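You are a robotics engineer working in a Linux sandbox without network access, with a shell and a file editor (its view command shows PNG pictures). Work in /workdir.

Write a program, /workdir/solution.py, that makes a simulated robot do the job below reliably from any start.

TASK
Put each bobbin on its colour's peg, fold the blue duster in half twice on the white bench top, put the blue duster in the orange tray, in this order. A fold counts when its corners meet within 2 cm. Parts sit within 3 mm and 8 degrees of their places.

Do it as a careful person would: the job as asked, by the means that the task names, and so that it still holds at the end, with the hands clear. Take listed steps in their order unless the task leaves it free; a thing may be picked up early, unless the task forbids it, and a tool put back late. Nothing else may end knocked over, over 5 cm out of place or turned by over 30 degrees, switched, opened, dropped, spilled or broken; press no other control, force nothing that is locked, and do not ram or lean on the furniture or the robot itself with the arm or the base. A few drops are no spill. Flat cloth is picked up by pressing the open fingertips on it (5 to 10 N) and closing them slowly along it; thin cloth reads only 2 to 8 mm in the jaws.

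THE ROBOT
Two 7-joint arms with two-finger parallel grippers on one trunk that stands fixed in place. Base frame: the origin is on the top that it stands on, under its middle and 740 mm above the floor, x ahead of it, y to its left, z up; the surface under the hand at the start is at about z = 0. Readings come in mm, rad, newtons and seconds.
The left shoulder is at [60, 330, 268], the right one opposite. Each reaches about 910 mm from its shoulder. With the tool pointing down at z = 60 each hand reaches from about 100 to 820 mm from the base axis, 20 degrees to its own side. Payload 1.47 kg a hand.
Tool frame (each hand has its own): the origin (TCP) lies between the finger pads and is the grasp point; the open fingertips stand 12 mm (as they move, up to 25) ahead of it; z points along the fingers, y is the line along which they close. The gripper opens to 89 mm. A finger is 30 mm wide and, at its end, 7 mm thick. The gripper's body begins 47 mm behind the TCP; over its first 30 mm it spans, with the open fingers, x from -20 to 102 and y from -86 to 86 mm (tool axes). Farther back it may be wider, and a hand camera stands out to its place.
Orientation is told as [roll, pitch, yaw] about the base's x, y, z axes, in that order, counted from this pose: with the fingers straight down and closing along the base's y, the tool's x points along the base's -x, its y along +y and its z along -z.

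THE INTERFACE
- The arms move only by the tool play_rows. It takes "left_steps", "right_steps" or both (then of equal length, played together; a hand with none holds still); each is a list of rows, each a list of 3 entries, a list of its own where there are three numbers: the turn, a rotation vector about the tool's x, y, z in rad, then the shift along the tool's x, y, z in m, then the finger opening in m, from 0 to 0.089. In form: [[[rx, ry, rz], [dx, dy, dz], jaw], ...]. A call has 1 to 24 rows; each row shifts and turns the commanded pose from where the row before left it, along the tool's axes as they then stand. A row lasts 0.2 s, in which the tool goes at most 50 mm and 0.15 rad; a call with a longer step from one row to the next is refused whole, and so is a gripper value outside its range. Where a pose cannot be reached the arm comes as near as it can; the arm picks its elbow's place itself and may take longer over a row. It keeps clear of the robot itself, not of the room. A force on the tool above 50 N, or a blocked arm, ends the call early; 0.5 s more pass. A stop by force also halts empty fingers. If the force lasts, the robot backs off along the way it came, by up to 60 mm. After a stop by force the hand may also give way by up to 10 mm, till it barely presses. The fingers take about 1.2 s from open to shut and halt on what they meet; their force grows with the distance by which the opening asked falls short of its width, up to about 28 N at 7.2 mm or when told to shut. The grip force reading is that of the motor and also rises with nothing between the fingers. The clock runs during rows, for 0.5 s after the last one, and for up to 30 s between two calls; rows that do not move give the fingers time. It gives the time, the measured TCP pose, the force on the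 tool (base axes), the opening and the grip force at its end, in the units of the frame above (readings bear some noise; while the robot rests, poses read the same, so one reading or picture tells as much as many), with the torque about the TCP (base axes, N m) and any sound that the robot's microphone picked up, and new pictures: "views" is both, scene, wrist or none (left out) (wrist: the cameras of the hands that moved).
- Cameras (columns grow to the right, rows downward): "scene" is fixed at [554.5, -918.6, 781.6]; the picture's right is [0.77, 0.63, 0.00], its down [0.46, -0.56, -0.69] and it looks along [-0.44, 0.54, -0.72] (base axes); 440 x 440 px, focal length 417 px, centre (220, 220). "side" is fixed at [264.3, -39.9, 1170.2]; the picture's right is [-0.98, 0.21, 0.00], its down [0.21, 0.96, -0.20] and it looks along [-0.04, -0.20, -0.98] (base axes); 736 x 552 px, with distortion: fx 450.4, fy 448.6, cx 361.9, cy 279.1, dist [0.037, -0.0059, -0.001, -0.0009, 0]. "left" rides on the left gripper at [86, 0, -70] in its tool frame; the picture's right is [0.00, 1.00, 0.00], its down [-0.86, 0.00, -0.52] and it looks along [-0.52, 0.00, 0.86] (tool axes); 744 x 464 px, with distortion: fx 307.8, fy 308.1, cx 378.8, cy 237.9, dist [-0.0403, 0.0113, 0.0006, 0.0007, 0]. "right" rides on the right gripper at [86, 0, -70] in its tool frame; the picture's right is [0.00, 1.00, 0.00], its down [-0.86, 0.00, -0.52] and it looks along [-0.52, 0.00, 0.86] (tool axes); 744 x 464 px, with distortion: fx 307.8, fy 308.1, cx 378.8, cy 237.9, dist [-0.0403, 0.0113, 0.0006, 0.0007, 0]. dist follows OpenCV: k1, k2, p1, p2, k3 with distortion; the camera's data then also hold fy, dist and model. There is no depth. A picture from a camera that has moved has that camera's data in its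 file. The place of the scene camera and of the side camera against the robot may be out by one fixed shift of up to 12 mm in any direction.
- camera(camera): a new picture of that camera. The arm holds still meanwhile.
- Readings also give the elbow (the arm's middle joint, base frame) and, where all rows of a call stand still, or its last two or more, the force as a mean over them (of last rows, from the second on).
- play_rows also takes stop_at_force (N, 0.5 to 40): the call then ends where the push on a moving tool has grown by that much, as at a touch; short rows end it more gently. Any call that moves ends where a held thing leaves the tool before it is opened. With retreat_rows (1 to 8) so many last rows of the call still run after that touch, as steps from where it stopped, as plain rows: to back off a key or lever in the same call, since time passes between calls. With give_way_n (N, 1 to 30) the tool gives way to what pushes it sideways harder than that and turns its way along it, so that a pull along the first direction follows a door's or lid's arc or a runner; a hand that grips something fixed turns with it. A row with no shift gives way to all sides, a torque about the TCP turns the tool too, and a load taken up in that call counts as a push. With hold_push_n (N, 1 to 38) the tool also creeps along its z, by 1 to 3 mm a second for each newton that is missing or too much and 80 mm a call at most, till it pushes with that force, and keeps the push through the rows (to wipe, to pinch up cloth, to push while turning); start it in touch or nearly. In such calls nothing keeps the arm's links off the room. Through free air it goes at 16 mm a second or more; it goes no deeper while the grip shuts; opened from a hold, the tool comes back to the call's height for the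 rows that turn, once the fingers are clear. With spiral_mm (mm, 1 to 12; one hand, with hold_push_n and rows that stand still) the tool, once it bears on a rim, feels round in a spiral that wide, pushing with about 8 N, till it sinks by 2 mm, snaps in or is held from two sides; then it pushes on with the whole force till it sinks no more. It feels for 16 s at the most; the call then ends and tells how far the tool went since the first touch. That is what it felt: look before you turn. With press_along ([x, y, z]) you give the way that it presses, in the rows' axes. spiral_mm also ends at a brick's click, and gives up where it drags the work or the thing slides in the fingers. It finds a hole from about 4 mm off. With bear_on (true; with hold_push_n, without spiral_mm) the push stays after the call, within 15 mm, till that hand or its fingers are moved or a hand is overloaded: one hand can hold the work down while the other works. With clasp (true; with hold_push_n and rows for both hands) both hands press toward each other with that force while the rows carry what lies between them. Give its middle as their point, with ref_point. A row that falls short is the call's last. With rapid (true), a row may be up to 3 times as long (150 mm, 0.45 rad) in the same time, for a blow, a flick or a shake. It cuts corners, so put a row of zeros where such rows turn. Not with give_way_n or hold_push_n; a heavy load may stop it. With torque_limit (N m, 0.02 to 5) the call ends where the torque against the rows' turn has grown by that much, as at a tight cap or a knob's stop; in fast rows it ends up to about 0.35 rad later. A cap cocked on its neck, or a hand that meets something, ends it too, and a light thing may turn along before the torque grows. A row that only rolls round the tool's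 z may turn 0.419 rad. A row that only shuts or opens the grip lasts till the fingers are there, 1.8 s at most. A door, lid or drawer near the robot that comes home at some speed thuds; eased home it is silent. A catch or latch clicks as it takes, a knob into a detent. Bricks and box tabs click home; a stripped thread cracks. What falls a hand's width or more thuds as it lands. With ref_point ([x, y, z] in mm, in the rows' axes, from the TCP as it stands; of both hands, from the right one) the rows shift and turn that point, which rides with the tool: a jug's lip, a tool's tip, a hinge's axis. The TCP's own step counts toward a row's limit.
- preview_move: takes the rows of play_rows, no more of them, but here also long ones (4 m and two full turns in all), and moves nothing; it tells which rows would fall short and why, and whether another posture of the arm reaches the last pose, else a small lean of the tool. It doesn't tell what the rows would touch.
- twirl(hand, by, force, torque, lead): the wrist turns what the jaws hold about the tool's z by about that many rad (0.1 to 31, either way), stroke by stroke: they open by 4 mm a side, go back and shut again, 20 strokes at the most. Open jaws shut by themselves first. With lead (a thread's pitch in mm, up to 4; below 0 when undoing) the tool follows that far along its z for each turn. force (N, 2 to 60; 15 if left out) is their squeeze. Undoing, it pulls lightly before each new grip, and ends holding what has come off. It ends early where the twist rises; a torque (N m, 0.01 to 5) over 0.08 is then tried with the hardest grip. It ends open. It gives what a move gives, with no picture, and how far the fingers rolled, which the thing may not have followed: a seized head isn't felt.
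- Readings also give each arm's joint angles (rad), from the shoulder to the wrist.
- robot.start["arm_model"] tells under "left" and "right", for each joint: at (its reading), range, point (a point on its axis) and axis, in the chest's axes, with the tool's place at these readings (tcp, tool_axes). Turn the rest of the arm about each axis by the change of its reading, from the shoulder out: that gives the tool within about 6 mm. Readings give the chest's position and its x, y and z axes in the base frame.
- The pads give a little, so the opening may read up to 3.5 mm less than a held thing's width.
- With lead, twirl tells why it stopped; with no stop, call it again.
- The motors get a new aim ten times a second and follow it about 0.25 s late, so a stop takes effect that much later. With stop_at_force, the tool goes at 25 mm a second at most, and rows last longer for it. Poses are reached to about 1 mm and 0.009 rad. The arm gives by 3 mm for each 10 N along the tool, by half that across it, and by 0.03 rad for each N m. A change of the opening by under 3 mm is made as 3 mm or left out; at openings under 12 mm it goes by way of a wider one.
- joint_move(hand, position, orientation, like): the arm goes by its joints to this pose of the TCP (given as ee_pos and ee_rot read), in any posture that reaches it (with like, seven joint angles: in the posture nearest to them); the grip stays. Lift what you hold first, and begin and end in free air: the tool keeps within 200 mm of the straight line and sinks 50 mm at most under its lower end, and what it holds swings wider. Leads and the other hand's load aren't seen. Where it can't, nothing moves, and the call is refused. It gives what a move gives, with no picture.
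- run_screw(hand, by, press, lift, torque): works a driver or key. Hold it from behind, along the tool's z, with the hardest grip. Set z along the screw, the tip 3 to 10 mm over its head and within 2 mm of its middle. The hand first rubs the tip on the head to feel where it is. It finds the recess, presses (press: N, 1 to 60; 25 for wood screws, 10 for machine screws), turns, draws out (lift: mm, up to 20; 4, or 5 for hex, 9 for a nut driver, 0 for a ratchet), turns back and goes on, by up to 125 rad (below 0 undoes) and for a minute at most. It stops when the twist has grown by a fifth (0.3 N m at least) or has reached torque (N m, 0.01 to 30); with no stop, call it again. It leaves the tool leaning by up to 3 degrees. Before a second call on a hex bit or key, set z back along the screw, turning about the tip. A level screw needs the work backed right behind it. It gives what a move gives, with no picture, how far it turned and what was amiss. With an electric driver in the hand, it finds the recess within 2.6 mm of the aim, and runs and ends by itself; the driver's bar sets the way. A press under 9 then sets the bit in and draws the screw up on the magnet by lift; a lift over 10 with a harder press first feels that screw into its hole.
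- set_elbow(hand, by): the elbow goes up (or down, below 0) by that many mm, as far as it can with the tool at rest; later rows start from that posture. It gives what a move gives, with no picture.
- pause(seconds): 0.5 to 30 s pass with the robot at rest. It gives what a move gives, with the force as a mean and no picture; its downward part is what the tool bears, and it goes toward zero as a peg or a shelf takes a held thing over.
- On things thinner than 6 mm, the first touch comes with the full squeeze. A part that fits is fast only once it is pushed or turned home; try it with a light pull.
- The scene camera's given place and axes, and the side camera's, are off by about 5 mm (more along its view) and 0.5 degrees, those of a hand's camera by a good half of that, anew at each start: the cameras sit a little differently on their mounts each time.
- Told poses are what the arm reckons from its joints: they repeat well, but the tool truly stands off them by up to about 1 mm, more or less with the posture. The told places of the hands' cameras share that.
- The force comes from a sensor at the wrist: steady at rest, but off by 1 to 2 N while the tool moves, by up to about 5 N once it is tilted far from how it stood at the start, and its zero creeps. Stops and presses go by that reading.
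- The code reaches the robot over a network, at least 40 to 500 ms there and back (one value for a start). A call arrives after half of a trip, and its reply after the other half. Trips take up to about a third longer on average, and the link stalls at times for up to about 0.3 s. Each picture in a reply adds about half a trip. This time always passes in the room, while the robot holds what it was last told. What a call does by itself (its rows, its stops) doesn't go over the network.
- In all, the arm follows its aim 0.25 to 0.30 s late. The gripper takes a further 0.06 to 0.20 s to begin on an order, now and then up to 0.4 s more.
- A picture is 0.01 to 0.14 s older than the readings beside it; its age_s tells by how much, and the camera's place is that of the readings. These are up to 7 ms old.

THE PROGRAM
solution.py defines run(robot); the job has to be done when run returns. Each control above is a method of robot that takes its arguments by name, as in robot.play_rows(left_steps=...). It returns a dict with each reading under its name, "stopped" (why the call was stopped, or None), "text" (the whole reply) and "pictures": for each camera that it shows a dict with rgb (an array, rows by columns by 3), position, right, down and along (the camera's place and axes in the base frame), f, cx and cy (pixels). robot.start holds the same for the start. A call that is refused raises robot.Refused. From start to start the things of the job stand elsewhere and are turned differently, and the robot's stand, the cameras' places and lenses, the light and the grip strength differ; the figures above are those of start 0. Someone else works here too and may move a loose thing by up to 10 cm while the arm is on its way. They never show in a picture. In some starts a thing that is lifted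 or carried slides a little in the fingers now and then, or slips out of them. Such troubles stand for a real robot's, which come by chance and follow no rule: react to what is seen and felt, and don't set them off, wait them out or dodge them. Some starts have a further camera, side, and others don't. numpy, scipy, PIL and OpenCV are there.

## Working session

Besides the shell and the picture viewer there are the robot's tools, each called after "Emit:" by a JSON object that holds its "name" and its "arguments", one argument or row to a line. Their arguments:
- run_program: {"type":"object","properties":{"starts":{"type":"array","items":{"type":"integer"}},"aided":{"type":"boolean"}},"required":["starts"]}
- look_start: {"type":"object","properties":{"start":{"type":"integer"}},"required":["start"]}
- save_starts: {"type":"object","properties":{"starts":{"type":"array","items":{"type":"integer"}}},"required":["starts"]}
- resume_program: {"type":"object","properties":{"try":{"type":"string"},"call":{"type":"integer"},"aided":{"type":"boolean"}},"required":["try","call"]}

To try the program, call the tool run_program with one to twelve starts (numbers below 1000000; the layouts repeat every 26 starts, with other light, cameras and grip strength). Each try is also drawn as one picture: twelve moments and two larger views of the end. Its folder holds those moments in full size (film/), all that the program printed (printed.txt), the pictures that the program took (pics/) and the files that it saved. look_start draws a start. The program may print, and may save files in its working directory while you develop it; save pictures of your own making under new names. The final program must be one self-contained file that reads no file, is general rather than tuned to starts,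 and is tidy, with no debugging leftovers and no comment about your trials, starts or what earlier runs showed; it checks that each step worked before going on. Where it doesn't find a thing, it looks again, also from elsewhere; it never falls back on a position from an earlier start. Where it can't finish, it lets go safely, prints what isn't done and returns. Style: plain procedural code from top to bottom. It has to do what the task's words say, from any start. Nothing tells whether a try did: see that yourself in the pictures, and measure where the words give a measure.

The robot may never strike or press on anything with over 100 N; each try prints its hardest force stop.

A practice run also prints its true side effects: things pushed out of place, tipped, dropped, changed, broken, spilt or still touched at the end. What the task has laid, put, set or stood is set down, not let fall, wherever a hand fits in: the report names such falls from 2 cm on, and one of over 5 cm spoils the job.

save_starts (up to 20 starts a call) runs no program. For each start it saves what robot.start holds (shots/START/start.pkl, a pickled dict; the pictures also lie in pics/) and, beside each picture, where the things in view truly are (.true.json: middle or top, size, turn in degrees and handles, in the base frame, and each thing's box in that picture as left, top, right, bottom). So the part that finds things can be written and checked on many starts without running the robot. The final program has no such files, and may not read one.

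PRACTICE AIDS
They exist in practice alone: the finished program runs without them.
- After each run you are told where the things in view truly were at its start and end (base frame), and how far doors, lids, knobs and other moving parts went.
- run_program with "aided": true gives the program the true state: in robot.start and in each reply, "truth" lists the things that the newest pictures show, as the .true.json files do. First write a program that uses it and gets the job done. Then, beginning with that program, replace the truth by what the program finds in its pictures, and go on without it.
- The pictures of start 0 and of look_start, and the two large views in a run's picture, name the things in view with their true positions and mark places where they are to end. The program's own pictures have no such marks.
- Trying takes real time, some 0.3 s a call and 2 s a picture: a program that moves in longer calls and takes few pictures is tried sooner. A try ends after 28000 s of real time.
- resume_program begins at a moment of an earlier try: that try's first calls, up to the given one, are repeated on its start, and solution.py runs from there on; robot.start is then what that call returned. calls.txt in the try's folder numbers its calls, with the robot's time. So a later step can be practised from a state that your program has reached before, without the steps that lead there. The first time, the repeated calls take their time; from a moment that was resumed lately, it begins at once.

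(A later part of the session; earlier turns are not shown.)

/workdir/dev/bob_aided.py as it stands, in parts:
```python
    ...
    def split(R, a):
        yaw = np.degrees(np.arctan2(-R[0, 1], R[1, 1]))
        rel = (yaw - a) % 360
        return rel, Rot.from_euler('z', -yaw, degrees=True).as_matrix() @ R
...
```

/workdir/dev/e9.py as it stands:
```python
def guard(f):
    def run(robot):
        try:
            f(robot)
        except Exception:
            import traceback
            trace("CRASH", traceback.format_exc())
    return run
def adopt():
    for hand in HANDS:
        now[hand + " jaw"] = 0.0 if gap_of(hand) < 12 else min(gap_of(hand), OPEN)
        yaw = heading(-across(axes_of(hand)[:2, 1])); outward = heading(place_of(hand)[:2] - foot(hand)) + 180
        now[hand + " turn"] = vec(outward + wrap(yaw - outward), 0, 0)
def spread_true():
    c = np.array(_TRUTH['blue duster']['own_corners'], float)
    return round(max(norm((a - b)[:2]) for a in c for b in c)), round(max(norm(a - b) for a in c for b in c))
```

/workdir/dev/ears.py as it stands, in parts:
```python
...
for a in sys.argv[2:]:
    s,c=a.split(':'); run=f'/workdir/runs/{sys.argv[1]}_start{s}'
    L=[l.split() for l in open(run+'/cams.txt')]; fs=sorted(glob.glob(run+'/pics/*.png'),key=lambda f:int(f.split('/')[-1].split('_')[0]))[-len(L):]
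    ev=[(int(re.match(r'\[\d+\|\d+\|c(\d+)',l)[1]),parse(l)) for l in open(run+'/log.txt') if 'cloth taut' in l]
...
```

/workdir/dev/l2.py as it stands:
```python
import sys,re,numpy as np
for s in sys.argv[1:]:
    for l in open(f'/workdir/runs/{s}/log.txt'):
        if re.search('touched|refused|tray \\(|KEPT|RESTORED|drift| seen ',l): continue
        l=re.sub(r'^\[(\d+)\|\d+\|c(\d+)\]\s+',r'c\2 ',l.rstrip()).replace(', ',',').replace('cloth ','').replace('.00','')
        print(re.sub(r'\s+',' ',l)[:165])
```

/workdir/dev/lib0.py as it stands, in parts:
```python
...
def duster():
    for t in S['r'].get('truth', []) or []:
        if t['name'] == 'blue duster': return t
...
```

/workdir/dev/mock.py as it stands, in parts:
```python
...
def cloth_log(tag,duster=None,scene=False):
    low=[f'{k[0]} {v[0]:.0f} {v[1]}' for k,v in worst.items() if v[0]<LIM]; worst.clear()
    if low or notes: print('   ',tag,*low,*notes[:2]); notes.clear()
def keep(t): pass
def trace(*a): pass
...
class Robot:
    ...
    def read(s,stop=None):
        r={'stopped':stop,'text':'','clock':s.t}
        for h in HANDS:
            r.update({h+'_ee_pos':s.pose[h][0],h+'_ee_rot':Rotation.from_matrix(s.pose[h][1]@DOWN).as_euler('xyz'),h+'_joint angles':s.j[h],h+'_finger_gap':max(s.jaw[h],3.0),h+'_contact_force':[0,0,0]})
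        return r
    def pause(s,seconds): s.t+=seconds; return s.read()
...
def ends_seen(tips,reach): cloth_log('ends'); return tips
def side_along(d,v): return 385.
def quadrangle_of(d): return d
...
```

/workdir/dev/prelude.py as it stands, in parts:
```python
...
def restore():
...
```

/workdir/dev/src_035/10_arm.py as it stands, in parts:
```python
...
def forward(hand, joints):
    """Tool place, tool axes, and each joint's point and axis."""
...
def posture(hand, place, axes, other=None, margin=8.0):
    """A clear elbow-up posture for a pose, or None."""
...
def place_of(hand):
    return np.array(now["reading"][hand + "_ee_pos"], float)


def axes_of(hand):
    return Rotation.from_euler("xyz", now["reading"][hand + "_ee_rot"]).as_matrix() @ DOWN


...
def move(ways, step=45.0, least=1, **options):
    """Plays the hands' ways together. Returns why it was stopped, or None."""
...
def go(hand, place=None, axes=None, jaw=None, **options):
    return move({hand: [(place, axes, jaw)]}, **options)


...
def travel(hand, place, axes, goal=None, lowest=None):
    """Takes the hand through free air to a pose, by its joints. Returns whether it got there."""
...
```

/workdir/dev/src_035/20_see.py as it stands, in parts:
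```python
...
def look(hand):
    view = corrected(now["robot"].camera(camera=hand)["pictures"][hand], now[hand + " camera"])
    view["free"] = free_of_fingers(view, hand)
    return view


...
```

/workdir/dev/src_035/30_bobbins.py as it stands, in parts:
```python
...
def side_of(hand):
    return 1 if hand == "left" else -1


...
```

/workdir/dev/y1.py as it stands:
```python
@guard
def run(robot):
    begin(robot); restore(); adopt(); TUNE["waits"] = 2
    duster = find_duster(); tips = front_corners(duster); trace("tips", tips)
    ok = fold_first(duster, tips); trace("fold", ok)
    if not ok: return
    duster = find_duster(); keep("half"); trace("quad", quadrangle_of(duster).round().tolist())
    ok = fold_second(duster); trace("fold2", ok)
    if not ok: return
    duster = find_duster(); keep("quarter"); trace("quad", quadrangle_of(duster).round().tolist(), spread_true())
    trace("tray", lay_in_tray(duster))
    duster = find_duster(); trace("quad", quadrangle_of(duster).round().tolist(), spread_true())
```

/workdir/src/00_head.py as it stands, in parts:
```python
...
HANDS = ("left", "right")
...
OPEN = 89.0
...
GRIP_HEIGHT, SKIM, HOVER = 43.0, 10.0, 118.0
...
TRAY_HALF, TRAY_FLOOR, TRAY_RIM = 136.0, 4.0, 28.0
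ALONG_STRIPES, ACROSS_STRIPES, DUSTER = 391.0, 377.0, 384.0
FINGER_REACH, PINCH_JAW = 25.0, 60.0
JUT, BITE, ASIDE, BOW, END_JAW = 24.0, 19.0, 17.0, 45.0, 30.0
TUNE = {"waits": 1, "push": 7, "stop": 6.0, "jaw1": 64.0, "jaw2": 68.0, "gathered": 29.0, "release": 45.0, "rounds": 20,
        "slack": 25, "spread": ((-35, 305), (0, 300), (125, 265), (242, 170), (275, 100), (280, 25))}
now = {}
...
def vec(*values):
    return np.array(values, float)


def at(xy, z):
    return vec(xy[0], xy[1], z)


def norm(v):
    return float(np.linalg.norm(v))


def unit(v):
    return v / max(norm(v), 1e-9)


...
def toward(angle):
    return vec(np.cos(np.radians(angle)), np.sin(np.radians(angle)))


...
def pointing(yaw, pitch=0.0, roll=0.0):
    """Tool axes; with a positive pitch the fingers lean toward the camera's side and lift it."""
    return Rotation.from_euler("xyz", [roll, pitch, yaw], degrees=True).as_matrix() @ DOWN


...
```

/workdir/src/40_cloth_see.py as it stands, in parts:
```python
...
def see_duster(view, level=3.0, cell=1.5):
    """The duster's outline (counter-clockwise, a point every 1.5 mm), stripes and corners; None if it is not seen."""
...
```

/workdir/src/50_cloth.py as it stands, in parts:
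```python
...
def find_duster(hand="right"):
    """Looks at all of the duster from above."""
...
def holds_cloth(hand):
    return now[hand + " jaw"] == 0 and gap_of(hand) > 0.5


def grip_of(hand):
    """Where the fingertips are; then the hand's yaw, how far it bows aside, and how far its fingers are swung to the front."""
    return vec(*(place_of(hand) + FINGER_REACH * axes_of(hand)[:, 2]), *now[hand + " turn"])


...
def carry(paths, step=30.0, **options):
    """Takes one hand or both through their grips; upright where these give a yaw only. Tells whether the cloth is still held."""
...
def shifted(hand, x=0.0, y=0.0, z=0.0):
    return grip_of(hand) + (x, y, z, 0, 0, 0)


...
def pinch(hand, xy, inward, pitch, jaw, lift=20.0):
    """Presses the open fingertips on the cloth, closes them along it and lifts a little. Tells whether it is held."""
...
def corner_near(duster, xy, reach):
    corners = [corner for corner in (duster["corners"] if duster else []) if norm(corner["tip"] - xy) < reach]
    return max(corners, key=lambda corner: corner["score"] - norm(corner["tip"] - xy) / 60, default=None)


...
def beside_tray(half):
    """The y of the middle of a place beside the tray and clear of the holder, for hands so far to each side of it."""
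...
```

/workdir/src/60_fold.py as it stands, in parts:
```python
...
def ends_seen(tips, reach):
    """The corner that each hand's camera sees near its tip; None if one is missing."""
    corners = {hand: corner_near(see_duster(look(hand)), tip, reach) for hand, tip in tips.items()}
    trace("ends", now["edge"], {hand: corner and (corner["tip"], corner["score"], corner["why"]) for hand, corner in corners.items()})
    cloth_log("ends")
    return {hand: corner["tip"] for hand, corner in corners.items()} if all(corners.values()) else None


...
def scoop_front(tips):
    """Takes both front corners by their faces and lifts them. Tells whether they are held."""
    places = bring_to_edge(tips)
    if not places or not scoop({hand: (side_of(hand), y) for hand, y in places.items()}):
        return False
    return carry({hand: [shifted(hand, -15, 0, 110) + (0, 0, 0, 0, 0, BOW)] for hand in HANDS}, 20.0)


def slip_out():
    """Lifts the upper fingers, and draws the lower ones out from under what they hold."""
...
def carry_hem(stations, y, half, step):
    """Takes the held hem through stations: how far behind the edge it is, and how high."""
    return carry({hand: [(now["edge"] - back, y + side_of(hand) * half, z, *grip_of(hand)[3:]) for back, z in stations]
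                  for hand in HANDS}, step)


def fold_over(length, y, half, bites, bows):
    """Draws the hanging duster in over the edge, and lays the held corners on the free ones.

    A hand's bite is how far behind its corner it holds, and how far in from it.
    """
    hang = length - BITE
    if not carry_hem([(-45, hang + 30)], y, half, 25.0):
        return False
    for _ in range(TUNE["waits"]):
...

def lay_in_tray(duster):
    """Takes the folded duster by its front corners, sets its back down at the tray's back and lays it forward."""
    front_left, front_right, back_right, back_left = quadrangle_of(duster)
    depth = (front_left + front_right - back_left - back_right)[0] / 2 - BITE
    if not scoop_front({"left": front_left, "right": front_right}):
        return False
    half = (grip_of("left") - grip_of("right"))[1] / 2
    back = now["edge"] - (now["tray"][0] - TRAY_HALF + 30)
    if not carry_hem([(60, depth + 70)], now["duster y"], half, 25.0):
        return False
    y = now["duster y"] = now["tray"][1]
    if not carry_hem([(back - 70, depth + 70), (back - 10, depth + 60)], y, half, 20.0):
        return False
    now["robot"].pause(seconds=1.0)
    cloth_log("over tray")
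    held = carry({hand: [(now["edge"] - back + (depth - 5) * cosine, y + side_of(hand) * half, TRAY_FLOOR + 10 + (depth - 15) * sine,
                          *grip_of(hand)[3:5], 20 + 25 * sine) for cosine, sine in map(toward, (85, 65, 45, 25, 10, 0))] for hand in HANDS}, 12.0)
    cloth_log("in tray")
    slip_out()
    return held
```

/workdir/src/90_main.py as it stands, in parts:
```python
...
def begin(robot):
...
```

View /workdir/v/a.png

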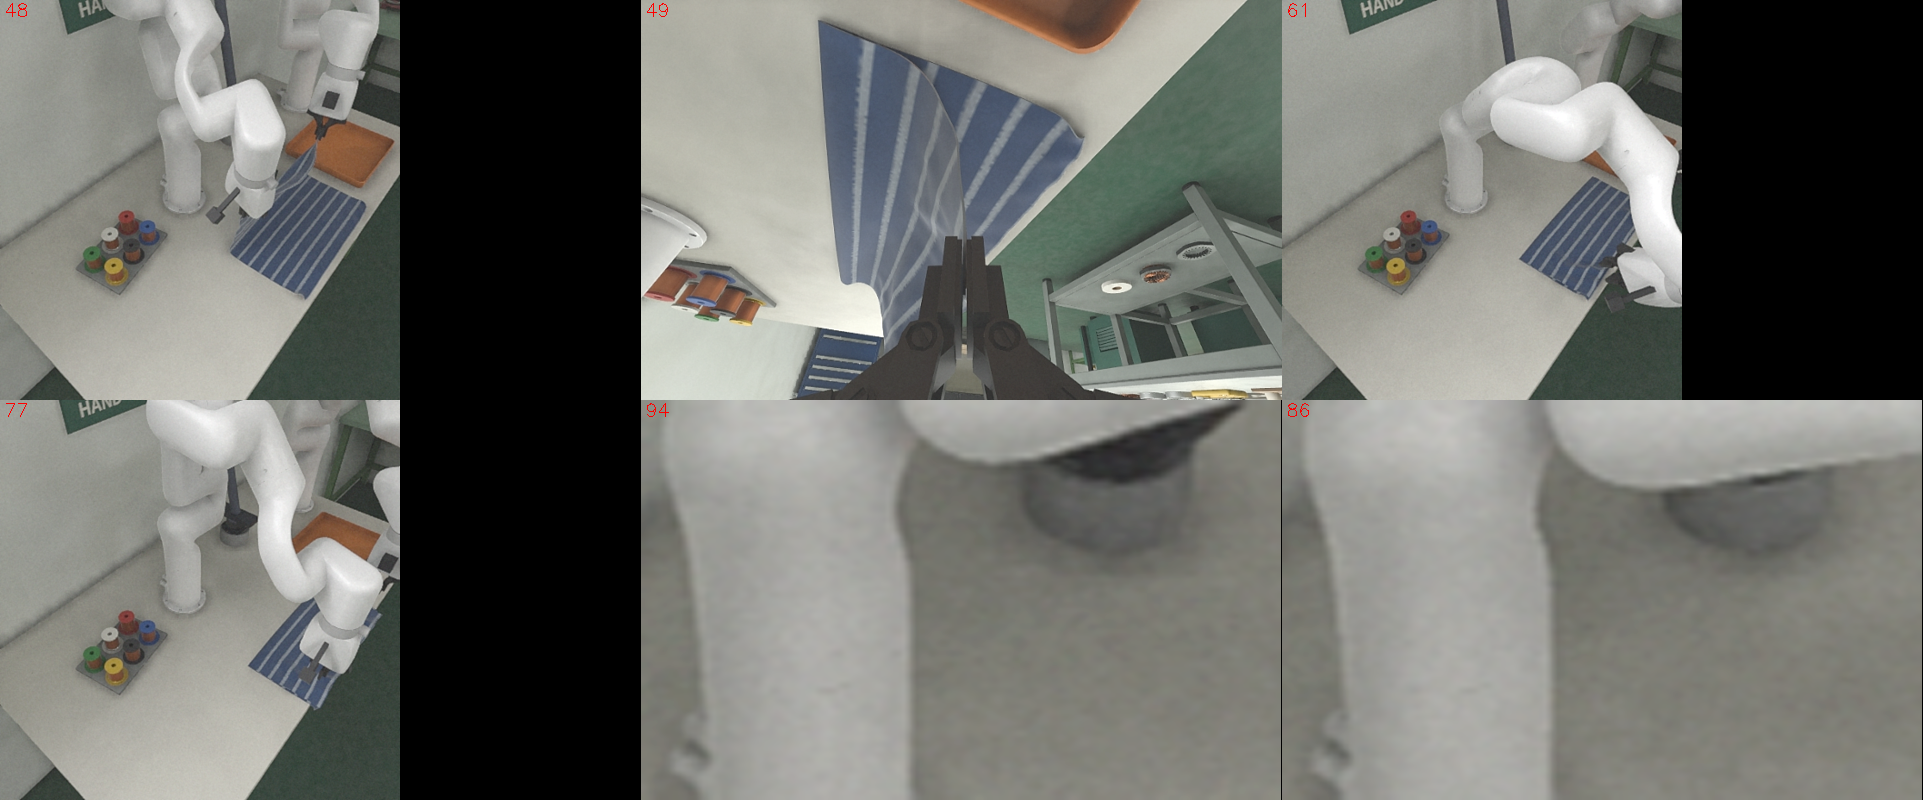

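```bash
cd /workdir && python3 - <<'EOF'
p='src/60_fold.py'; s=open(p).read()
a=s.index('def fold_over'); b=s.index('def lay_in_tray')
s=s[:a]+'''def fold_over(length, y, half, bite, bows):
    """Draws the hanging duster in over the edge, and lays the held corners on the free ones.

    The bite is how far behind its corner a hand holds, and how far in from it.
    """
    hang, (back, aside) = length - bite[0], bite
    if not carry_hem([(-45, hang + 30)], y, half, 25.0):
        return False
    for _ in range(TUNE["waits"]):
        now["robot"].pause(seconds=2.0)
        cloth_log("hangs")
    if not carry_hem([(-55, hang - 120), (120, 230), (230, 225), (210, 165)], y, half, 20.0):
        return False
    cloth_log("drawn")
    if not carry_hem([(165, 160), (105, 115)], y, half, 14.0):
        return False
    now["duster y"] = y
    tips = ends_seen({hand: vec(now["edge"] - 15, y + side_of(hand) * (half + aside)) for hand in HANDS}, 70)
    if not tips:
        return False
    paths = {}
    for hand in HANDS:
        aloft, laid = grip_of(hand)[3:], vec(grip_of(hand)[3], bows[hand], 0)
        paths[hand] = [(*(tips[hand] - (back + short, aside * side_of(hand))), z, *(laid + share * (aloft - laid)))
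                       for short, z, share in ((35, 60, 0.4), (8, 22, 0), (0, 10, 0))]
    carry(paths, 10.0)
    cloth_log("placed")
    slip_out()
    return True


def front_corners(duster):
    """The tips of the two front corners, for the left and the right hand, if they are sharp and a whole side apart; else None."""
    corners = [corner for corner in duster["corners"] if corner["score"] > 0.3 and corner["tip"][0] > duster["middle"][0]]
    for left, right in itertools.permutations(corners, 2):
        span = left["tip"] - right["tip"]
        if DUSTER - 70 < span[1] and norm(span) < DUSTER + 25:
            return {"left": left["tip"], "right": right["tip"]}
    return None


def fold_first(duster, tips):
    width = side_along(duster, tips["left"] - tips["right"])
    y = min(beside_tray(0), -200)
    return scoop_front(tips) and fold_over(2 * DUSTER - width, y, width / 2 - ASIDE - 2, (BITE, ASIDE), {"left": -BOW, "right": BOW})


def take_left_end(duster, depth):
    """Turns the halved duster over, so that its fold juts out; the right hand then takes the fold's left end. Tells whether both hold."""
    if not scoop_front(dict(zip(HANDS, quadrangle_of(duster)))):
        return False
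    left, right = (grip_of(hand)[1] for hand in HANDS)
    hang = depth - BITE
    if not carry_hem([(-45, hang + 30), (-45, hang - 60), (40, 60), (hang - JUT - 10, 22)], (left + right) / 2, (left - right) / 2, 18.0):
        return False
    cloth_log("turned over")
    let_go(["right"], 30.0)
    return scoop({"right": (1, left + ASIDE)}) and holds_cloth("left")


def fold_second(duster):
    length = side_along(duster, vec(0, 1))
    depth = DUSTER - length / 2
    if not take_left_end(duster, depth):
        return False
    half, y = depth / 2 - BITE - 2, min(now["tray"][1] - TRAY_HALF - 140, -50)
    start, goal = (grip_of("left") + grip_of("right"))[:2] / 2, vec(now["edge"] - 30, y)
    turns = {"left": (vec(270, 0, 0), vec(180, 10, 15)), "right": (grip_of("right")[3:], vec(grip_of("right")[3] - 90, -10, 15))}
    if not carry({hand: [(*(start + share * (goal - start) + side_of(hand) * half * toward(180 - 90 * share)), z, *(first + share * (last - first)))
                         for share, z in ((0.0, 70), (0.25, 150), (0.5, 220), (0.75, 280), (1.0, 330))]
                  for hand, (first, last) in turns.items()}, 22.0):
        return False
    cloth_log("turned")
    return fold_over(length, y, half, (ASIDE, BITE), {"left": 25, "right": -35})


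'''+s[b:]
open(p,'w').write(s)
p='dev/y1.py'; s=open(p).read()
s=s.replace("@guard","""_scoop = scoop
def scoop(corners):
    ok = _scoop(corners)
    for hand in corners: look(hand)
    return ok
_let_go = let_go
def let_go(hands, opening=PINCH_JAW):
    _let_go(hands, opening)
    if hands == ["right"] and travel("right", vec(now["edge"] + 20, grip_of("left")[1] - 60, 130), pointing(200, 0, 0)):
        ends_seen({"right": vec(now["edge"] + JUT, grip_of("left")[1] + ASIDE)}, 50)
@guard""")
open(p,'w').write(s)
EOF
sed -i 's/^JUT, BITE, ASIDE, BOW, END_JAW = .*/JUT, BITE, ASIDE, BOW = 24.0, 19.0, 17.0, 45.0/' src/00_head.py
python3 dev/mock.py 0 6 4 24; python3 build.py dev/e9.py dev/y1.py runs/017_start6/state_folds0_0.pkl
```

```text
layout 0 450.0 125.0 y -261.5
  fold1 True 52 [295. -45.   0.] [75. 45.  0.]
  fold2 True 74 [180.  25.   0.] [165. -35.   0.]
  tray True 48 [285. -45.  20.] [75. 45. 20.]
layout 6 500.0 175.0 y -211.5
  fold1 True 54 [305. -45.   0.] [75. 45.  0.]
  fold2 True 77 [180.  25.   0.] [165. -35.   0.]
  tray True 46 [295. -45.  20.] [75. 45. 20.]
layout 4 500.0 275.0 y -111.5
  fold1 True 50 [285. -45.   0.] [75. 45.  0.]
    placed WRIST right [ 415. -132.  114.] [0.53, -0.18, 0.0, 2.74, 0.47, 0.23, 0.33]
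  fold2 True 74 [180.  25.   0.] [165. -35.   0.]
  tray True 48 [285. -45.  20.] [75. 45. 20.]
layout 24 500.0 475.0 y 135.5
  fold1 True 56 [285. -45.   0.] [75. 45.  0.]
    placed WRIST right [ 415. -132.  114.] [0.53, -0.18, 0.0, 2.74, 0.47, 0.23, 0.33]
  fold2 True 74 [180.  25.   0.] [165. -35.   0.]
  tray True 51 [285. -45.  20.] [75. 45. 20.]
runs/017_start6/state_folds0_0.pkl call [('240', '396.6', 'joint_move'), ('241', '396.7', 'camera')]
1830 lines
```

Emit:
{"name": "resume_program", "arguments": {
  "try": "017_start6",
  "call": 241,
  "aided": true
}}

```text
start 6: the program ran to its end; ended at 676 s after 169 calls; force stops 0; side effects: none; picture: runs/038_start6/film.png
truly, at the start (base frame, mm): bobbin holder middle [65.0, -575.0, 24.0], turned -81.0 degrees; red wire bobbin middle [318.0, -352.0, 23.0], turned 164.0 degrees; white wire bobbin middle [199.0, -453.0, 23.0], turned 115.0 degrees; green wire bobbin middle [412.0, -632.0, 23.0], turned 101.0 degrees; blue wire bobbin middle [197.0, -535.0, 23.0], turned -91.0 degrees; black wire bobbin middle [240.0, -322.0, 23.0], turned -150.0 degrees; yellow wire bobbin middle [413.0, -450.0, 23.0], turned 79.0 degrees; blue duster middle [370.0, -168.0, 22.0], its own corners [[358.0, -209.0, 1.0], [272.0, -123.0, 1.0], [432.0, -167.0, 1.0], [373.0, -247.0, 14.0]], 21% lying open; white bench top top [160.0, -210.0, 0.0], turned 90.0 degrees; cloth tray top [310.0, 175.0, 4.0], turned 90.0 degrees; orange tray middle [310.0, 175.0, 14.0], turned 90.0 degrees
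truly, at the end (base frame, mm): bobbin holder middle [65.0, -575.0, 24.0], turned -80.0 degrees; red wire bobbin middle [20.0, -514.0, 33.0], turned 66.0 degrees; white wire bobbin middle [32.0, -581.0, 33.0], turned 56.0 degrees; green wire bobbin middle [43.0, -647.0, 33.0], turned 54.0 degrees; blue wire bobbin middle [87.0, -502.0, 33.0], turned -115.0 degrees; black wire bobbin middle [99.0, -570.0, 33.0], turned 113.0 degrees; yellow wire bobbin middle [110.0, -637.0, 33.0], turned 20.0 degrees; blue duster middle [297.0, 171.0, 13.0], its own corners [[364.0, 270.0, 5.0], [405.0, 250.0, 5.0], [337.0, 105.0, 5.0], [382.0, 277.0, 11.0]], 25% lying open; white bench top top [160.0, -210.0, 0.0], turned 90.0 degrees; cloth tray top [312.0, 178.0, 4.0], turned 90.0 degrees; orange tray middle [312.0, 178.0, 14.0], turned 90.0 degrees
```

```bash
cd /workdir; python3 dev/l2.py 038_start6 | tail -n +12
```

```text
c52 ends 510.19 {left: ([514.2 -23.8],0.20,(114.04,12.02,3.37)),right: ([ 512. -391.9],0.40,(102.37,6.18,4.30))}
c53 ends ((403,-23,135),(404,-393,133),(510,-399,1),(510,-20,1)) 0.55 top 135 l=[406,-31,115]/2.0 r=[406,-384,115]/2.0
c55 placed ((506,-31,25),(503,-385,23),(515,-397,0),(512,-18,-1)) 0.50 top 25 l=[494,-41,10]/2.0 r=[491,-376,10]/2.0
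c59 left ((515,-29,9),(509,-388,3),(515,-399,1),(515,-15,-2)) 0.50 top 20 l=[514,-27,119]/29.9 r=[515,-383,118]/29.9
c59 fold True
c64 survey ((515,-29,9),(509,-388,3),(515,-399,1),(515,-15,-2)) 0.50 top 20 l=[380,446,375]/29.9
c64 quad ((511,-15),(516,-398),(323,-409),(323,-8))
c69 ends 510.56 {left: ([514.7 -14.2],0.49,(106.62,8.31,1.57)),right: ([ 515. -398.4],0.98,(91.93,2.19,1.62))}
c70 ends ((515,-29,9),(509,-388,3),(515,-399,1),(515,-15,-2)) 0.50 top 20 l=[468,-35,90]/12.1 r=[474,-378,90]/11.7
c77 ends 510.56 {left: ([526.8 -10.8],0.23,(113.98,11.99,1.90)),right: ([ 525.5 -400.1],0.51,(102.73,9.50,3.09))}
c78 ends ((534,-29,3),(528,-388,0),(525,-398,-14),(528,-15,-14)) 0.50 top 19 l=[492,-34,89]/12.1 r=[492,-378,90]/11.7
c84 under ((525,-32,24),(522,-387,21),(526,-396,22),(524,-15,22)) 0.50 top 24
c86 scooped ((532,-30,22),(527,-388,21),(530,-396,25),(532,-14,28)) 0.50 top 28 l=[516,-27,8]/2.9 r=[516,-383,9]/2.9
c91 turned over ((376,-30,42),(375,-387,38),(374,-395,45),(371,-14,47)) 0.44 top 47 l=[374,-27,22]/2.4 r=[376,-382,23]/2.4
c96 ends 510.56 {right: ([530.7 -3.5],0.93,(95.36,2.68,1.64))}
c97 ends ((376,-30,42),(343,-390,2),(402,-401,7),(372,-14,48)) 0.46 top 48 l=[375,-27,22]/2.4 r=[530,-87,105]/30.4
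c102 under ((376,-30,42),(343,-390,2),(403,-401,7),(372,-14,48)) 0.46 top 48 l=[375,-27,22]/2.4
c104 scooped ((377,-30,42),(343,-391,2),(403,-400,7),(373,-14,48)) 0.46 top 48 l=[376,-27,22]/2.4 r=[514,-27,8]/2.9
c107 turned ((468,-25,344),(364,-98,1),(349,-117,4),(477,-24,357)) 0.13 top 357 l=[480,-28,329]/2.9 r=[479,-168,329]/2.9
c110 hangs ((543,-23,418),(513,-75,32),(448,-74,58),(552,-22,431)) 0.10 top 431 l=[555,-26,403]/2.9 r=[555,-168,404]/2.9
c112 hangs ((543,-23,418),(514,-75,32),(448,-74,58),(552,-22,431)) 0.10 top 431 l=[555,-26,403]/2.9 r=[555,-168,404]/2.9
c115 drawn ((291,-21,184),(457,-62,1),(415,-123,11),(299,-21,198)) 0.24 top 198 l=[302,-25,169]/3.5 r=[303,-172,167]/4.0
c118 ends 510.56 {left: ([458.5 -59.8],0.97,(93.07,1.87,1.25)),right: ([ 441. -229.5],0.66,(102.63,6.32,1.60))}
c119 ends ((393,-19,129),(458,-62,1),(415,-123,11),(401,-19,143)) 0.24 top 143 l=[405,-23,115]/3.3 r=[405,-171,115]/3.5
c121 placed ((437,-65,26),(465,-65,1),(419,-123,3),(449,-61,36)) 0.23 top 36 l=[444,-72,10]/2.9 r=[424,-214,10]/2.9
c125 left ((440,-49,11),(467,-65,1),(419,-123,3),(461,-54,13)) 0.24 top 35 l=[443,-48,112]/29.9 r=[417,-238,116]/29.9
c125 fold2 True
c129 survey ((440,-49,11),(467,-65,1),(419,-123,3),(461,-54,13)) 0.24 top 35 l=[379,447,375]/29.9
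c129 quad ((459,-55),(445,-234),(262,-229),(280,-44)) (81,81)
c135 ends 510.28 {left: ([464. -58.8],0.19,(106.42,15.56,3.80)),right: ([ 444.6 -235.2],0.56,(105.04,7.52,2.47))}
c136 ends ((440,-49,11),(467,-65,1),(419,-123,3),(461,-54,13)) 0.24 top 35 l=[416,-76,90]/12.1 r=[403,-213,90]/12.1
c143 ends 510.28 {left: ([523.9 -39.1],0.65,(86.48,10.30,0.86)),right: ([ 527.9 -236. ],0.63,(103.48,6.74,1.06))}
c144 ends ((511,-43,1),(533,-65,-15),(490,-125,5),(529,-42,-3)) 0.23 top 34 l=[492,-78,90]/12.1 r=[491,-216,89]/12.1
c149 under ((507,-44,4),(534,-69,15),(490,-124,4),(523,-47,26)) 0.23 top 34
c151 scooped ((511,-42,1),(535,-68,16),(495,-124,4),(530,-45,26)) 0.24 top 32 l=[515,-56,8]/2.0 r=[516,-219,9]/4.4
c165 left ((364,270,5),(405,250,5),(337,105,5),(382,277,11)) 0.25 top 35 l=[372,280,120]/29.7 r=[383,84,121]/29.9
c165 tray True
c169 survey ((364,270,5),(405,250,5),(337,105,5),(382,277,11)) 0.25 top 35 l=[380,446,375]/29.7
c169 quad ((376,275),(390,82),(193,82),(193,247)) (178,178)
```

```bash
cd /workdir && cat > dev/pk.py <<'EOF'
"""pk.py RUN call[:x,y,w] ... the picture returned by that call (log numbering)"""
import sys,glob,cv2,numpy as np
run='/workdir/runs/'+sys.argv[1]
L=[l.split() for l in open(run+'/cams.txt')]
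fs=sorted(glob.glob(run+'/pics/*.png'),key=lambda f:int(f.split('/')[-1].split('_')[0]))[-len(L):]
if len(sys.argv)==2: print(' '.join(l[1]+l[2][0] for l in L)); sys.exit()
ims=[]
for a in sys.argv[2:]:
    c,*z=a.split(':'); k=max(i for i,l in enumerate(L) if int(l[1])<=int(c)); im=cv2.imread(fs[k])
    if z:
        x,y,w=map(int,z[0].split(',')); im=cv2.getRectSubPix(im,(w,int(w*0.75)),(x,y))
    s=min(520/im.shape[1],390/im.shape[0]); im=cv2.resize(im,None,fx=s,fy=s,interpolation=cv2.INTER_CUBIC)
    im=np.clip(255*(im/255.)**0.8*1.1,0,255).astype(np.uint8); cv2.putText(im,L[k][1],(4,16),0,0.6,(0,0,255),1); ims.append(im)
H=max(i.shape[0] for i in ims); ims=[np.pad(i,((0,H-i.shape[0]),(0,520-i.shape[1]),(0,0))) for i in ims]
n=2 if len(ims)==4 else min(3,len(ims)); ims+=[ims[0]*0]*(-len(ims)%n)
cv2.imwrite('/workdir/v/a.png',np.vstack([np.hstack(ims[i:i+n]) for i in range(0,len(ims),n)]))
EOF
python3 dev/pk.py 038_start6; python3 dev/pk.py 038_start6 91:320,230,200 97:320,230,200 107:320,190,220 112:320,190,220 115:320,230,200 129
```

```text
4r 6r 8r 10r 12r 15r 20l 21r 22s 28l 29r 30s 36s 38s 39l 40r 44s 46s 49s 51l 52r 53s 55s 59s 64r 68l 69r 70s 76l 77r 78s 84s 86s 87l 88r 91s 96r 97s 102s 104s 105r 107s 110s 112s 115s 117l 118r 119s 121s 125s 129r 134l 135r 136s 142l 143r 144s 149s 151s 152l 153r 158s 161s 165s 169r
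```

View /workdir/v/a.png

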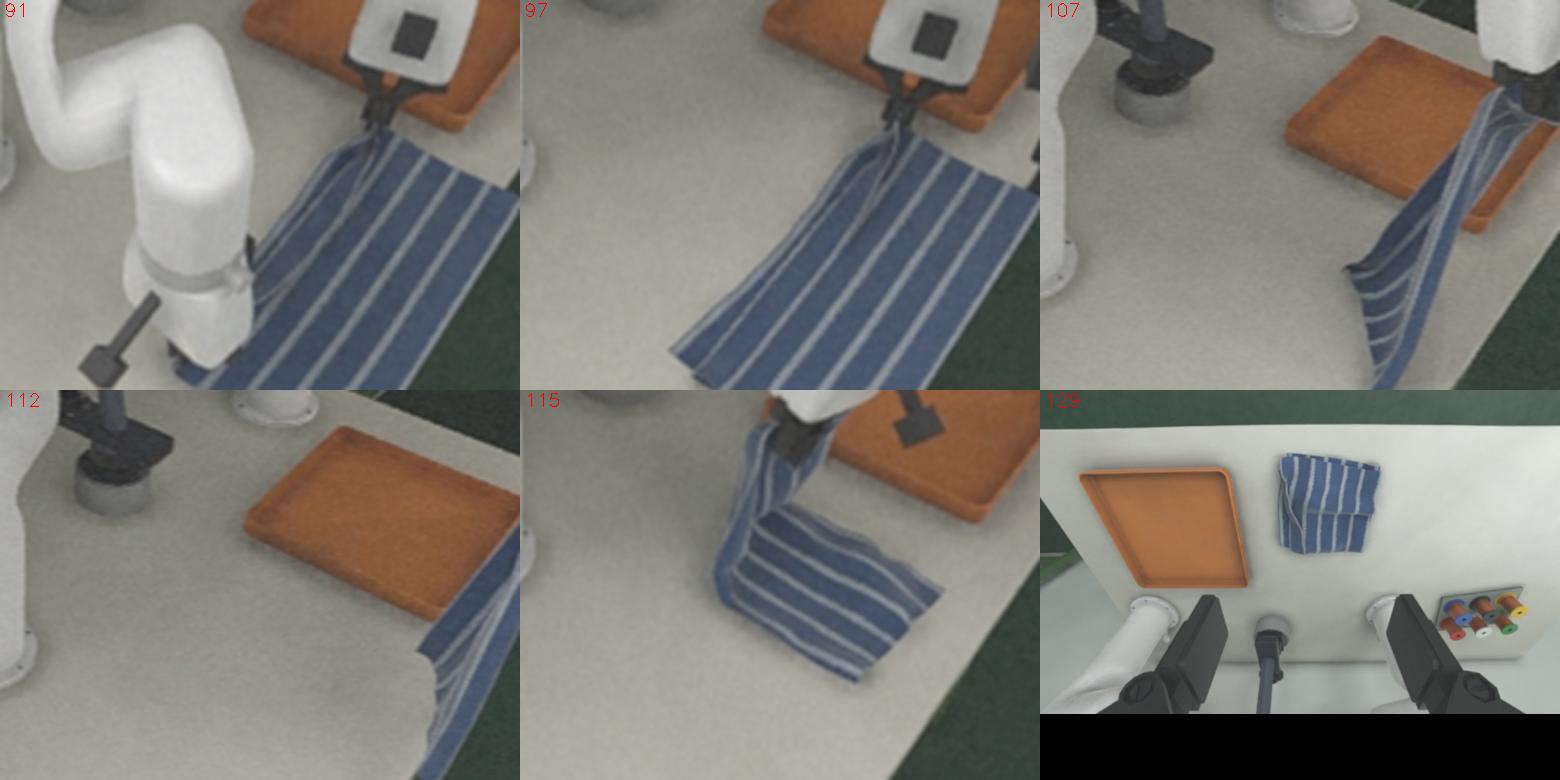

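```bash
cd /workdir && python3 dev/l2.py 038_start6 | sed -n 7,11p; cp -r src dev/src_038; cat > src/60_fold.py <<'EOF'


# ---------------------------------------------------------------- folding

def within(tip, back, aside):
    """The point so far behind a corner, and so far in from the duster's side."""
    return tip + (-back, aside * np.sign(now["duster y"] - tip[1]))


def ends_seen(tips, reach):
    """The corner that each hand's camera sees near its tip; None if one is missing."""
    corners = {hand: corner_near(see_duster(look(hand)), tip, reach) for hand, tip in tips.items()}
    trace("ends", now["edge"], {hand: corner and (corner["tip"], corner["score"], corner["why"]) for hand, corner in corners.items()})
    cloth_log("ends")
    return {hand: corner["tip"] for hand, corner in corners.items()} if all(corners.values()) else None


def pressing(hand, tip, z):
    """The pose of the nearly shut fingers over the cloth just behind a front corner."""
    return at(within(tip, 42, 20), z + FINGER_REACH), pointing(180 + 90 * side_of(hand)), 12.0


def bring_to_edge(tips):
    """Presses on front corners and draws them on till they jut out over the edge. Gives where they are then, or None."""
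    move({hand: [(None, None, 12.0)] for hand in tips})
    if not all(travel(hand, *pressing(hand, tips[hand], 90)[:2]) for hand in HANDS[::-1] if hand in tips):
        return None
    tips = ends_seen(tips, 40)
    for _ in range(2):
        if not tips:
            break
        move({hand: [pressing(hand, tip, 26)] for hand, tip in tips.items()}, 20.0)
        move({hand: [pressing(hand, tip, -3)] for hand, tip in tips.items()}, 5.0, stop_at_force=2)
        move({hand: [(None, None, None)] for hand in tips}, least=3, hold_push_n=3)
        tips = {hand: vec(now["edge"] + JUT, tip[1]) for hand, tip in tips.items()}
        move({hand: [pressing(hand, tip, grip_of(hand)[2])] for hand, tip in tips.items()}, 6.0, hold_push_n=3)
        move({hand: [pressing(hand, tip, z) for z in (26, 90)] for hand, tip in tips.items()}, 20.0)
        tips = ends_seen(tips, 40)
        if tips and all(tip[0] > now["edge"] + JUT / 2 for tip in tips.values()):
            return {hand: vec(now["edge"] + JUT, tip[1]) for hand, tip in tips.items()}
    return None


def on_lower_finger(point, axes, jaw):
    """The tool's pose and opening that put the end of the lower finger's pad at a point."""
    reach = FINGER_REACH - 13 * (jaw / OPEN) ** 2.6
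    return point - reach * axes[:, 2] + jaw / 2 * np.sign(axes[2, 1]) * axes[:, 1], axes, jaw


def scooping_way(hand, tip):
    """How a hand brings a finger up under a corner that juts out, close by the edge, and shuts on it; or None."""
    x, y = within(tip, BITE, ASIDE)
    for slant in (15, 25, 35, 45):
        yaw, bow = 180 + (90 + slant) * side_of(hand), -BOW * side_of(hand)
        axes, face = pointing(yaw, 0, bow), now["edge"] + 4 + 15 * np.sin(np.radians(slant))
        way = [on_lower_finger(vec(*point), axes, jaw) for *point, jaw in (
            (face + 32, y, 40, 76), (face + 32, y, -32, 76), (face, y, -32, 76), (face, y, 7, 76),
            (x, y, 7, 76), (x, y, 7, 50), (x, y, 7, 25), (x, y, 7, 0), (x, y, 7, 0))]
        if posture(hand, way[1][0] + (12, 0, 0), axes) is not None:
            now[hand + " turn"] = vec(yaw, bow, 0)
            return way
    return None


def scoop(tips):
    """Takes jutting corners by their faces. Tells whether all are held."""
    ways = {hand: scooping_way(hand, tip) for hand, tip in tips.items()}
    move({hand: [(None, None, 76.0)] for hand in ways})
    if not all(way and travel(hand, *way[0][:2], lowest=60) for hand, way in ways.items()):
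        return False
    if move({hand: way[1:5] for hand, way in ways.items()}, stop_at_force=6):
        return False
    cloth_log("under")
    move({hand: way[5:] for hand, way in ways.items()}, least=3)
    cloth_log("scooped")
    return all(holds_cloth(hand) for hand in ways)


def scoop_front(tips):
    """Takes both front corners by their faces and lifts them. Gives half the distance of the hands, or None."""
    tips = bring_to_edge(tips)
    held = tips and scoop(tips) and carry({hand: [shifted(hand, -15, 0, 110) + (0, 0, 0, 0, 0, BOW)] for hand in HANDS}, 20.0)
    return (grip_of("left") - grip_of("right"))[1] / 2 if held else None


def slip_out():
    """Lifts the upper fingers, and draws the lower ones out from under what they hold."""
    for out in (0, 36):
        ways = {}
        for hand in HANDS:
            axes = axes_of(hand)
            end = place_of(hand) - on_lower_finger(np.zeros(3), axes, now[hand + " jaw"])[0]
            ways[hand] = [on_lower_finger(end - at(out * unit(axes[:2, 2]), 0), axes, 30.0)]
        move(ways, least=5)
    carry({hand: [shifted(hand, z=100)] for hand in HANDS})
    cloth_log("left")


def lay_on(places, way, turns):
    """Brings the held corners down on their places, coming along a way and turning the hands, and lets go."""
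    carry({hand: [(*(places[hand] - short * way), z, *(turns[hand] + share * (grip_of(hand)[3:] - turns[hand])))
                  for short, z, share in ((35, 60, 0.4), (8, 22, 0), (0, 11, 0))] for hand in HANDS}, 10.0)
    cloth_log("placed")
    slip_out()


def carry_hem(stations, y, half, step):
    """Takes the held hem through stations: how far behind the edge it is, and how high."""
    return carry({hand: [(now["edge"] - back, y + side_of(hand) * half, z, *grip_of(hand)[3:]) for back, z in stations]
                  for hand in HANDS}, step)


def front_corners(duster):
    """The tips of the two front corners, for the left and the right hand, if they are sharp and a whole side apart; else None."""
    corners = [corner for corner in duster["corners"] if corner["score"] > 0.3 and corner["tip"][0] > duster["middle"][0]]
    for left, right in itertools.permutations(corners, 2):
        span = left["tip"] - right["tip"]
        if DUSTER - 70 < span[1] and norm(span) < DUSTER + 25:
            return {"left": left["tip"], "right": right["tip"]}
    return None


def fold_first(duster, tips):
    """Hangs the duster from its front corners, draws it in over the edge, and lays these corners on the free ones."""
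    hang = 2 * DUSTER - side_along(duster, tips["left"] - tips["right"]) - BITE
    half = scoop_front(tips)
    y = now["duster y"] = min(now["tray"][1] - TRAY_HALF - 100 - DUSTER / 2, -210)
    if not half or not carry_hem([(-45, hang + 30)], y, half - 2, 25.0):
        return False
    now["robot"].pause(seconds=2.0)
    cloth_log("hangs")
    if not carry_hem([(-55, hang - 120), (120, 230), (235, 240), (215, 165)], y, half - 2, 20.0):
        return False
    cloth_log("drawn")
    if not carry_hem([(170, 160), (115, 115)], y, half - 2, 14.0):
        return False
    tips = ends_seen({hand: vec(now["edge"] - 25, y + side_of(hand) * (half + ASIDE)) for hand in HANDS}, 70)
    if not tips:
        return False
    y = (tips["left"][1] + tips["right"][1]) / 2
    lay_on({hand: vec(tips[hand][0] - BITE, y + side_of(hand) * (half - 3)) for hand in HANDS}, vec(1, 0),
           {hand: grip_of(hand)[3:] * (1, 1, 0) for hand in HANDS})
    return True


def trace_hem(stack, end):
    """Runs the left hand's lower finger along under the lifted left hem to the fold's end, and shuts on it."""
    axes, x = pointing(0, 0, -40), grip_of("right")[0] - 58
    now["left turn"] = vec(0, -40, 0)
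    way = [on_lower_finger(vec(*point), axes, jaw) for *point, jaw in (
        (x, stack[1] + 15, 60, 70), (x, stack[1] + 15, 8, 70), (x, stack[1] - 24, 8, 70), (*(end + (ASIDE, -24)), 8, 70),
        *((*(end + (ASIDE, -24)), 8, jaw) for jaw in (45, 20, 0, 0)))]
    go("left", jaw=70.0)
    if not travel("left", *way[0][:2], lowest=70) or move({"left": way[1:3]}, stop_at_force=5):
        return False
    look("left"); cloth_log("beneath")
    carry({"right": [shifted("right", 0, 0, -25)]}, 10.0)
    if move({"left": way[3:4]}, stop_at_force=5):
        return False
    look("left"); cloth_log("traced")
    move({"left": way[4:]}, least=3)
    look("left"); cloth_log("shut")
    return holds_cloth("left")


def take_left_side(duster):
    """The right hand takes the two left corners, and the left hand the fold's end behind them. Tells whether both hold."""
    front_left, _, _, back_left = quadrangle_of(duster)
    stack = bring_to_edge({"right": front_left})
    if not stack or not scoop(stack):
        return False
    if not carry({"right": [shifted("right", -10, 0, 25), shifted("right", front_left[0] - now["edge"] - JUT - 8, 0, 48)]}, 10.0):
        return False
    now["left turn"] = vec(0, 0, 0)
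    end = travel("left", at(back_left + (10, 0), HOVER), pointing(0)) and ends_seen({"left": back_left}, 60)
    if not end:
        return False
    if trace_hem(stack["right"], end["left"]):
        return True
    let_go(["left"])
    end = ends_seen({"left": back_left}, 60)
    return bool(end) and pinch("left", end["left"] + (13, 6 - 24), vec(0, -1), 0, 48.0)


def fold_second(duster):
    """Lifts the left side of the halved duster, which draws the rest near, and turns it over onto the right side."""
    if not take_left_side(duster):
        return False
    top = min(now["tray"][1] - TRAY_HALF + 5, 10)
    starts = {hand: grip_of(hand) for hand in HANDS}
    first, last = starts["right"][3:], vec(360, 0, 0) - starts["right"][3:]
    turns = {"left": [starts["left"][3:] / 2, *[vec(0, 0, 0)] * 4], "right": [first, (150, 15, -35), (180, 0, -45), (210, -15, -35), (last + (210, -15, -35)) / 2]}
    path = (((starts["left"][1] + top) / 2, 100), (top, 225), (top - 20, 165), (top - 65, 160), (top - 120, 115))
    if not carry({hand: [(starts[hand][0], y, z, *turn) for (y, z), turn in zip(path, turns[hand])] for hand in HANDS}, 16.0):
        return False
    now["duster y"] = top - 120
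    tips = ends_seen({hand: vec(starts[hand][0] + side, top - 230) for hand, side in (("left", -ASIDE), ("right", BITE))}, 80)
    if not tips:
        return False
    lay_on({"left": tips["left"] + (ASIDE, 24), "right": within(tips["right"], BITE, ASIDE)}, vec(0, -1), {"left": vec(0, 15, 0), "right": last})
    return True


def lay_in_tray(duster):
    """Takes the folded duster by its front corners, sets its back down at the tray's back and lays it forward."""
    front_left, front_right, back_right, back_left = quadrangle_of(duster)
    depth = (front_left + front_right - back_left - back_right)[0] / 2 - BITE
    half = scoop_front({"left": front_left, "right": front_right})
    back = now["edge"] - (now["tray"][0] - TRAY_HALF + 30)
    if not half or not carry_hem([(60, depth + 70)], now["duster y"], half, 25.0):
        return False
    y = now["duster y"] = now["tray"][1]
    if not carry_hem([(back - 70, depth + 70), (back - 10, depth + 60)], y, half, 20.0):
        return False
    now["robot"].pause(seconds=1.0)
    cloth_log("over tray")
    held = carry({hand: [(now["edge"] - back + (depth - 5) * cosine, y + side_of(hand) * half, TRAY_FLOOR + 10 + (depth - 15) * sine,
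                          *grip_of(hand)[3:5], 20 + 25 * sine) for cosine, sine in map(toward, (85, 65, 45, 25, 10, 0))] for hand in HANDS}, 12.0)
    cloth_log("in tray")
    slip_out()
    return held
EOF
cat > dev/y1.py <<'EOF'
@guard
def run(robot):
    begin(robot); restore(); adopt()
    duster = find_duster(); tips = front_corners(duster); trace("tips", tips)
    ok = fold_first(duster, tips); trace("fold", ok)
    if not ok: return
    duster = find_duster(); keep("half"); trace("quad", quadrangle_of(duster).round().tolist())
    ok = fold_second(duster); trace("fold2", ok)
    if not ok: return
    duster = find_duster(); keep("quarter"); trace("quad", quadrangle_of(duster).round().tolist(), spread_true())
    trace("tray", lay_in_tray(duster))
    duster = find_duster(); trace("quad", quadrangle_of(duster).round().tolist(), spread_true())
EOF
sed -i 's/^def side_along(d,v)/def look(h): pass\ndef side_along(d,v)/' dev/mock.py; python3 dev/mock.py 0 6 4 24
```

```text
c36 under ((524,-68,23),(526,-451,21),(296,-448,3),(289,-68,3)) 0.77 top 23
c38 scooped ((528,-68,25),(527,-451,21),(299,-448,3),(290,-68,3)) 0.77 top 25 l=[516,-78,10]/2.0 r=[516,-442,8]/2.0
c44 hangs ((552,-22,408),(554,-393,405),(549,-400,15),(534,-18,20)) 0.13 top 408 l=[554,-32,388]/2.0 r=[555,-383,387]/2.0
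c46 hangs ((552,-22,408),(554,-393,405),(547,-400,15),(528,-19,21)) 0.13 top 408 l=[554,-32,388]/2.0 r=[555,-383,387]/2.0
c49 drawn ((300,-27,185),(302,-393,183),(510,-399,1),(510,-20,1)) 0.60 top 185 l=[302,-33,164]/2.0 r=[300,-383,166]/2.0
layout 0 450.0 125.0 y -261.5
  fold1 True 52 [295. -45.   0.] [75. 45.  0.]
    ends WRIST left [ 267. -105.   51.] [1.16, 0.25, 0.0, 2.38, 1.82, 0.24, 2.54]
    left l -42 [267, -240, 138] r -35 [454, -208, 139]
  fold2 True 54 [ 0. 15.  0.] [285. -45.   0.]
  tray False 1 [ 0. 15.  0.] [285. -45.   0.]
layout 6 500.0 175.0 y -211.5
  fold1 True 54 [305. -45.   0.] [75. 45.  0.]
    ends UNREACH left [317. -44.  88.] [0.98, 0.11, 0.0, 2.49, 1.28, 0.3, 2.92]
    placed l -3 [317, -183, 62] r -6 [480, -181, 55]
    left l -85 [317, -224, 138] r -78 [504, -192, 139]
  fold2 True 54 [ 0. 15.  0.] [285. -45.   0.]
  tray False 1 [ 0. 15.  0.] [285. -45.   0.]
layout 4 500.0 275.0 y -111.5
  fold1 True 50 [285. -45.   0.] [75. 45.  0.]
    ends UNREACH left [317. -14.  88.] [0.92, 0.05, 0.0, 2.57, 1.29, 0.32, 2.85]
    placed l -3 [317, -183, 62] r -6 [480, -181, 55]
    left l -85 [317, -224, 138] r -78 [504, -192, 139]
  fold2 True 56 [ 0. 15.  0.] [285. -45.   0.]
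  tray False 1 [ 0. 15.  0.] [285. -45.   0.]
layout 24 500.0 475.0 y 135.5
  fold1 True 56 [285. -45.   0.] [75. 45.  0.]
    ends UNREACH left [317. -14.  88.] [0.92, 0.05, 0.0, 2.57, 1.29, 0.32, 2.85]
    placed l -3 [317, -183, 62] r -6 [480, -181, 55]
    left l -85 [317, -224, 138] r -78 [504, -192, 139]
  fold2 True 56 [ 0. 15.  0.] [285. -45.   0.]
  tray False 1 [ 0. 15.  0.] [285. -45.   0.]
```

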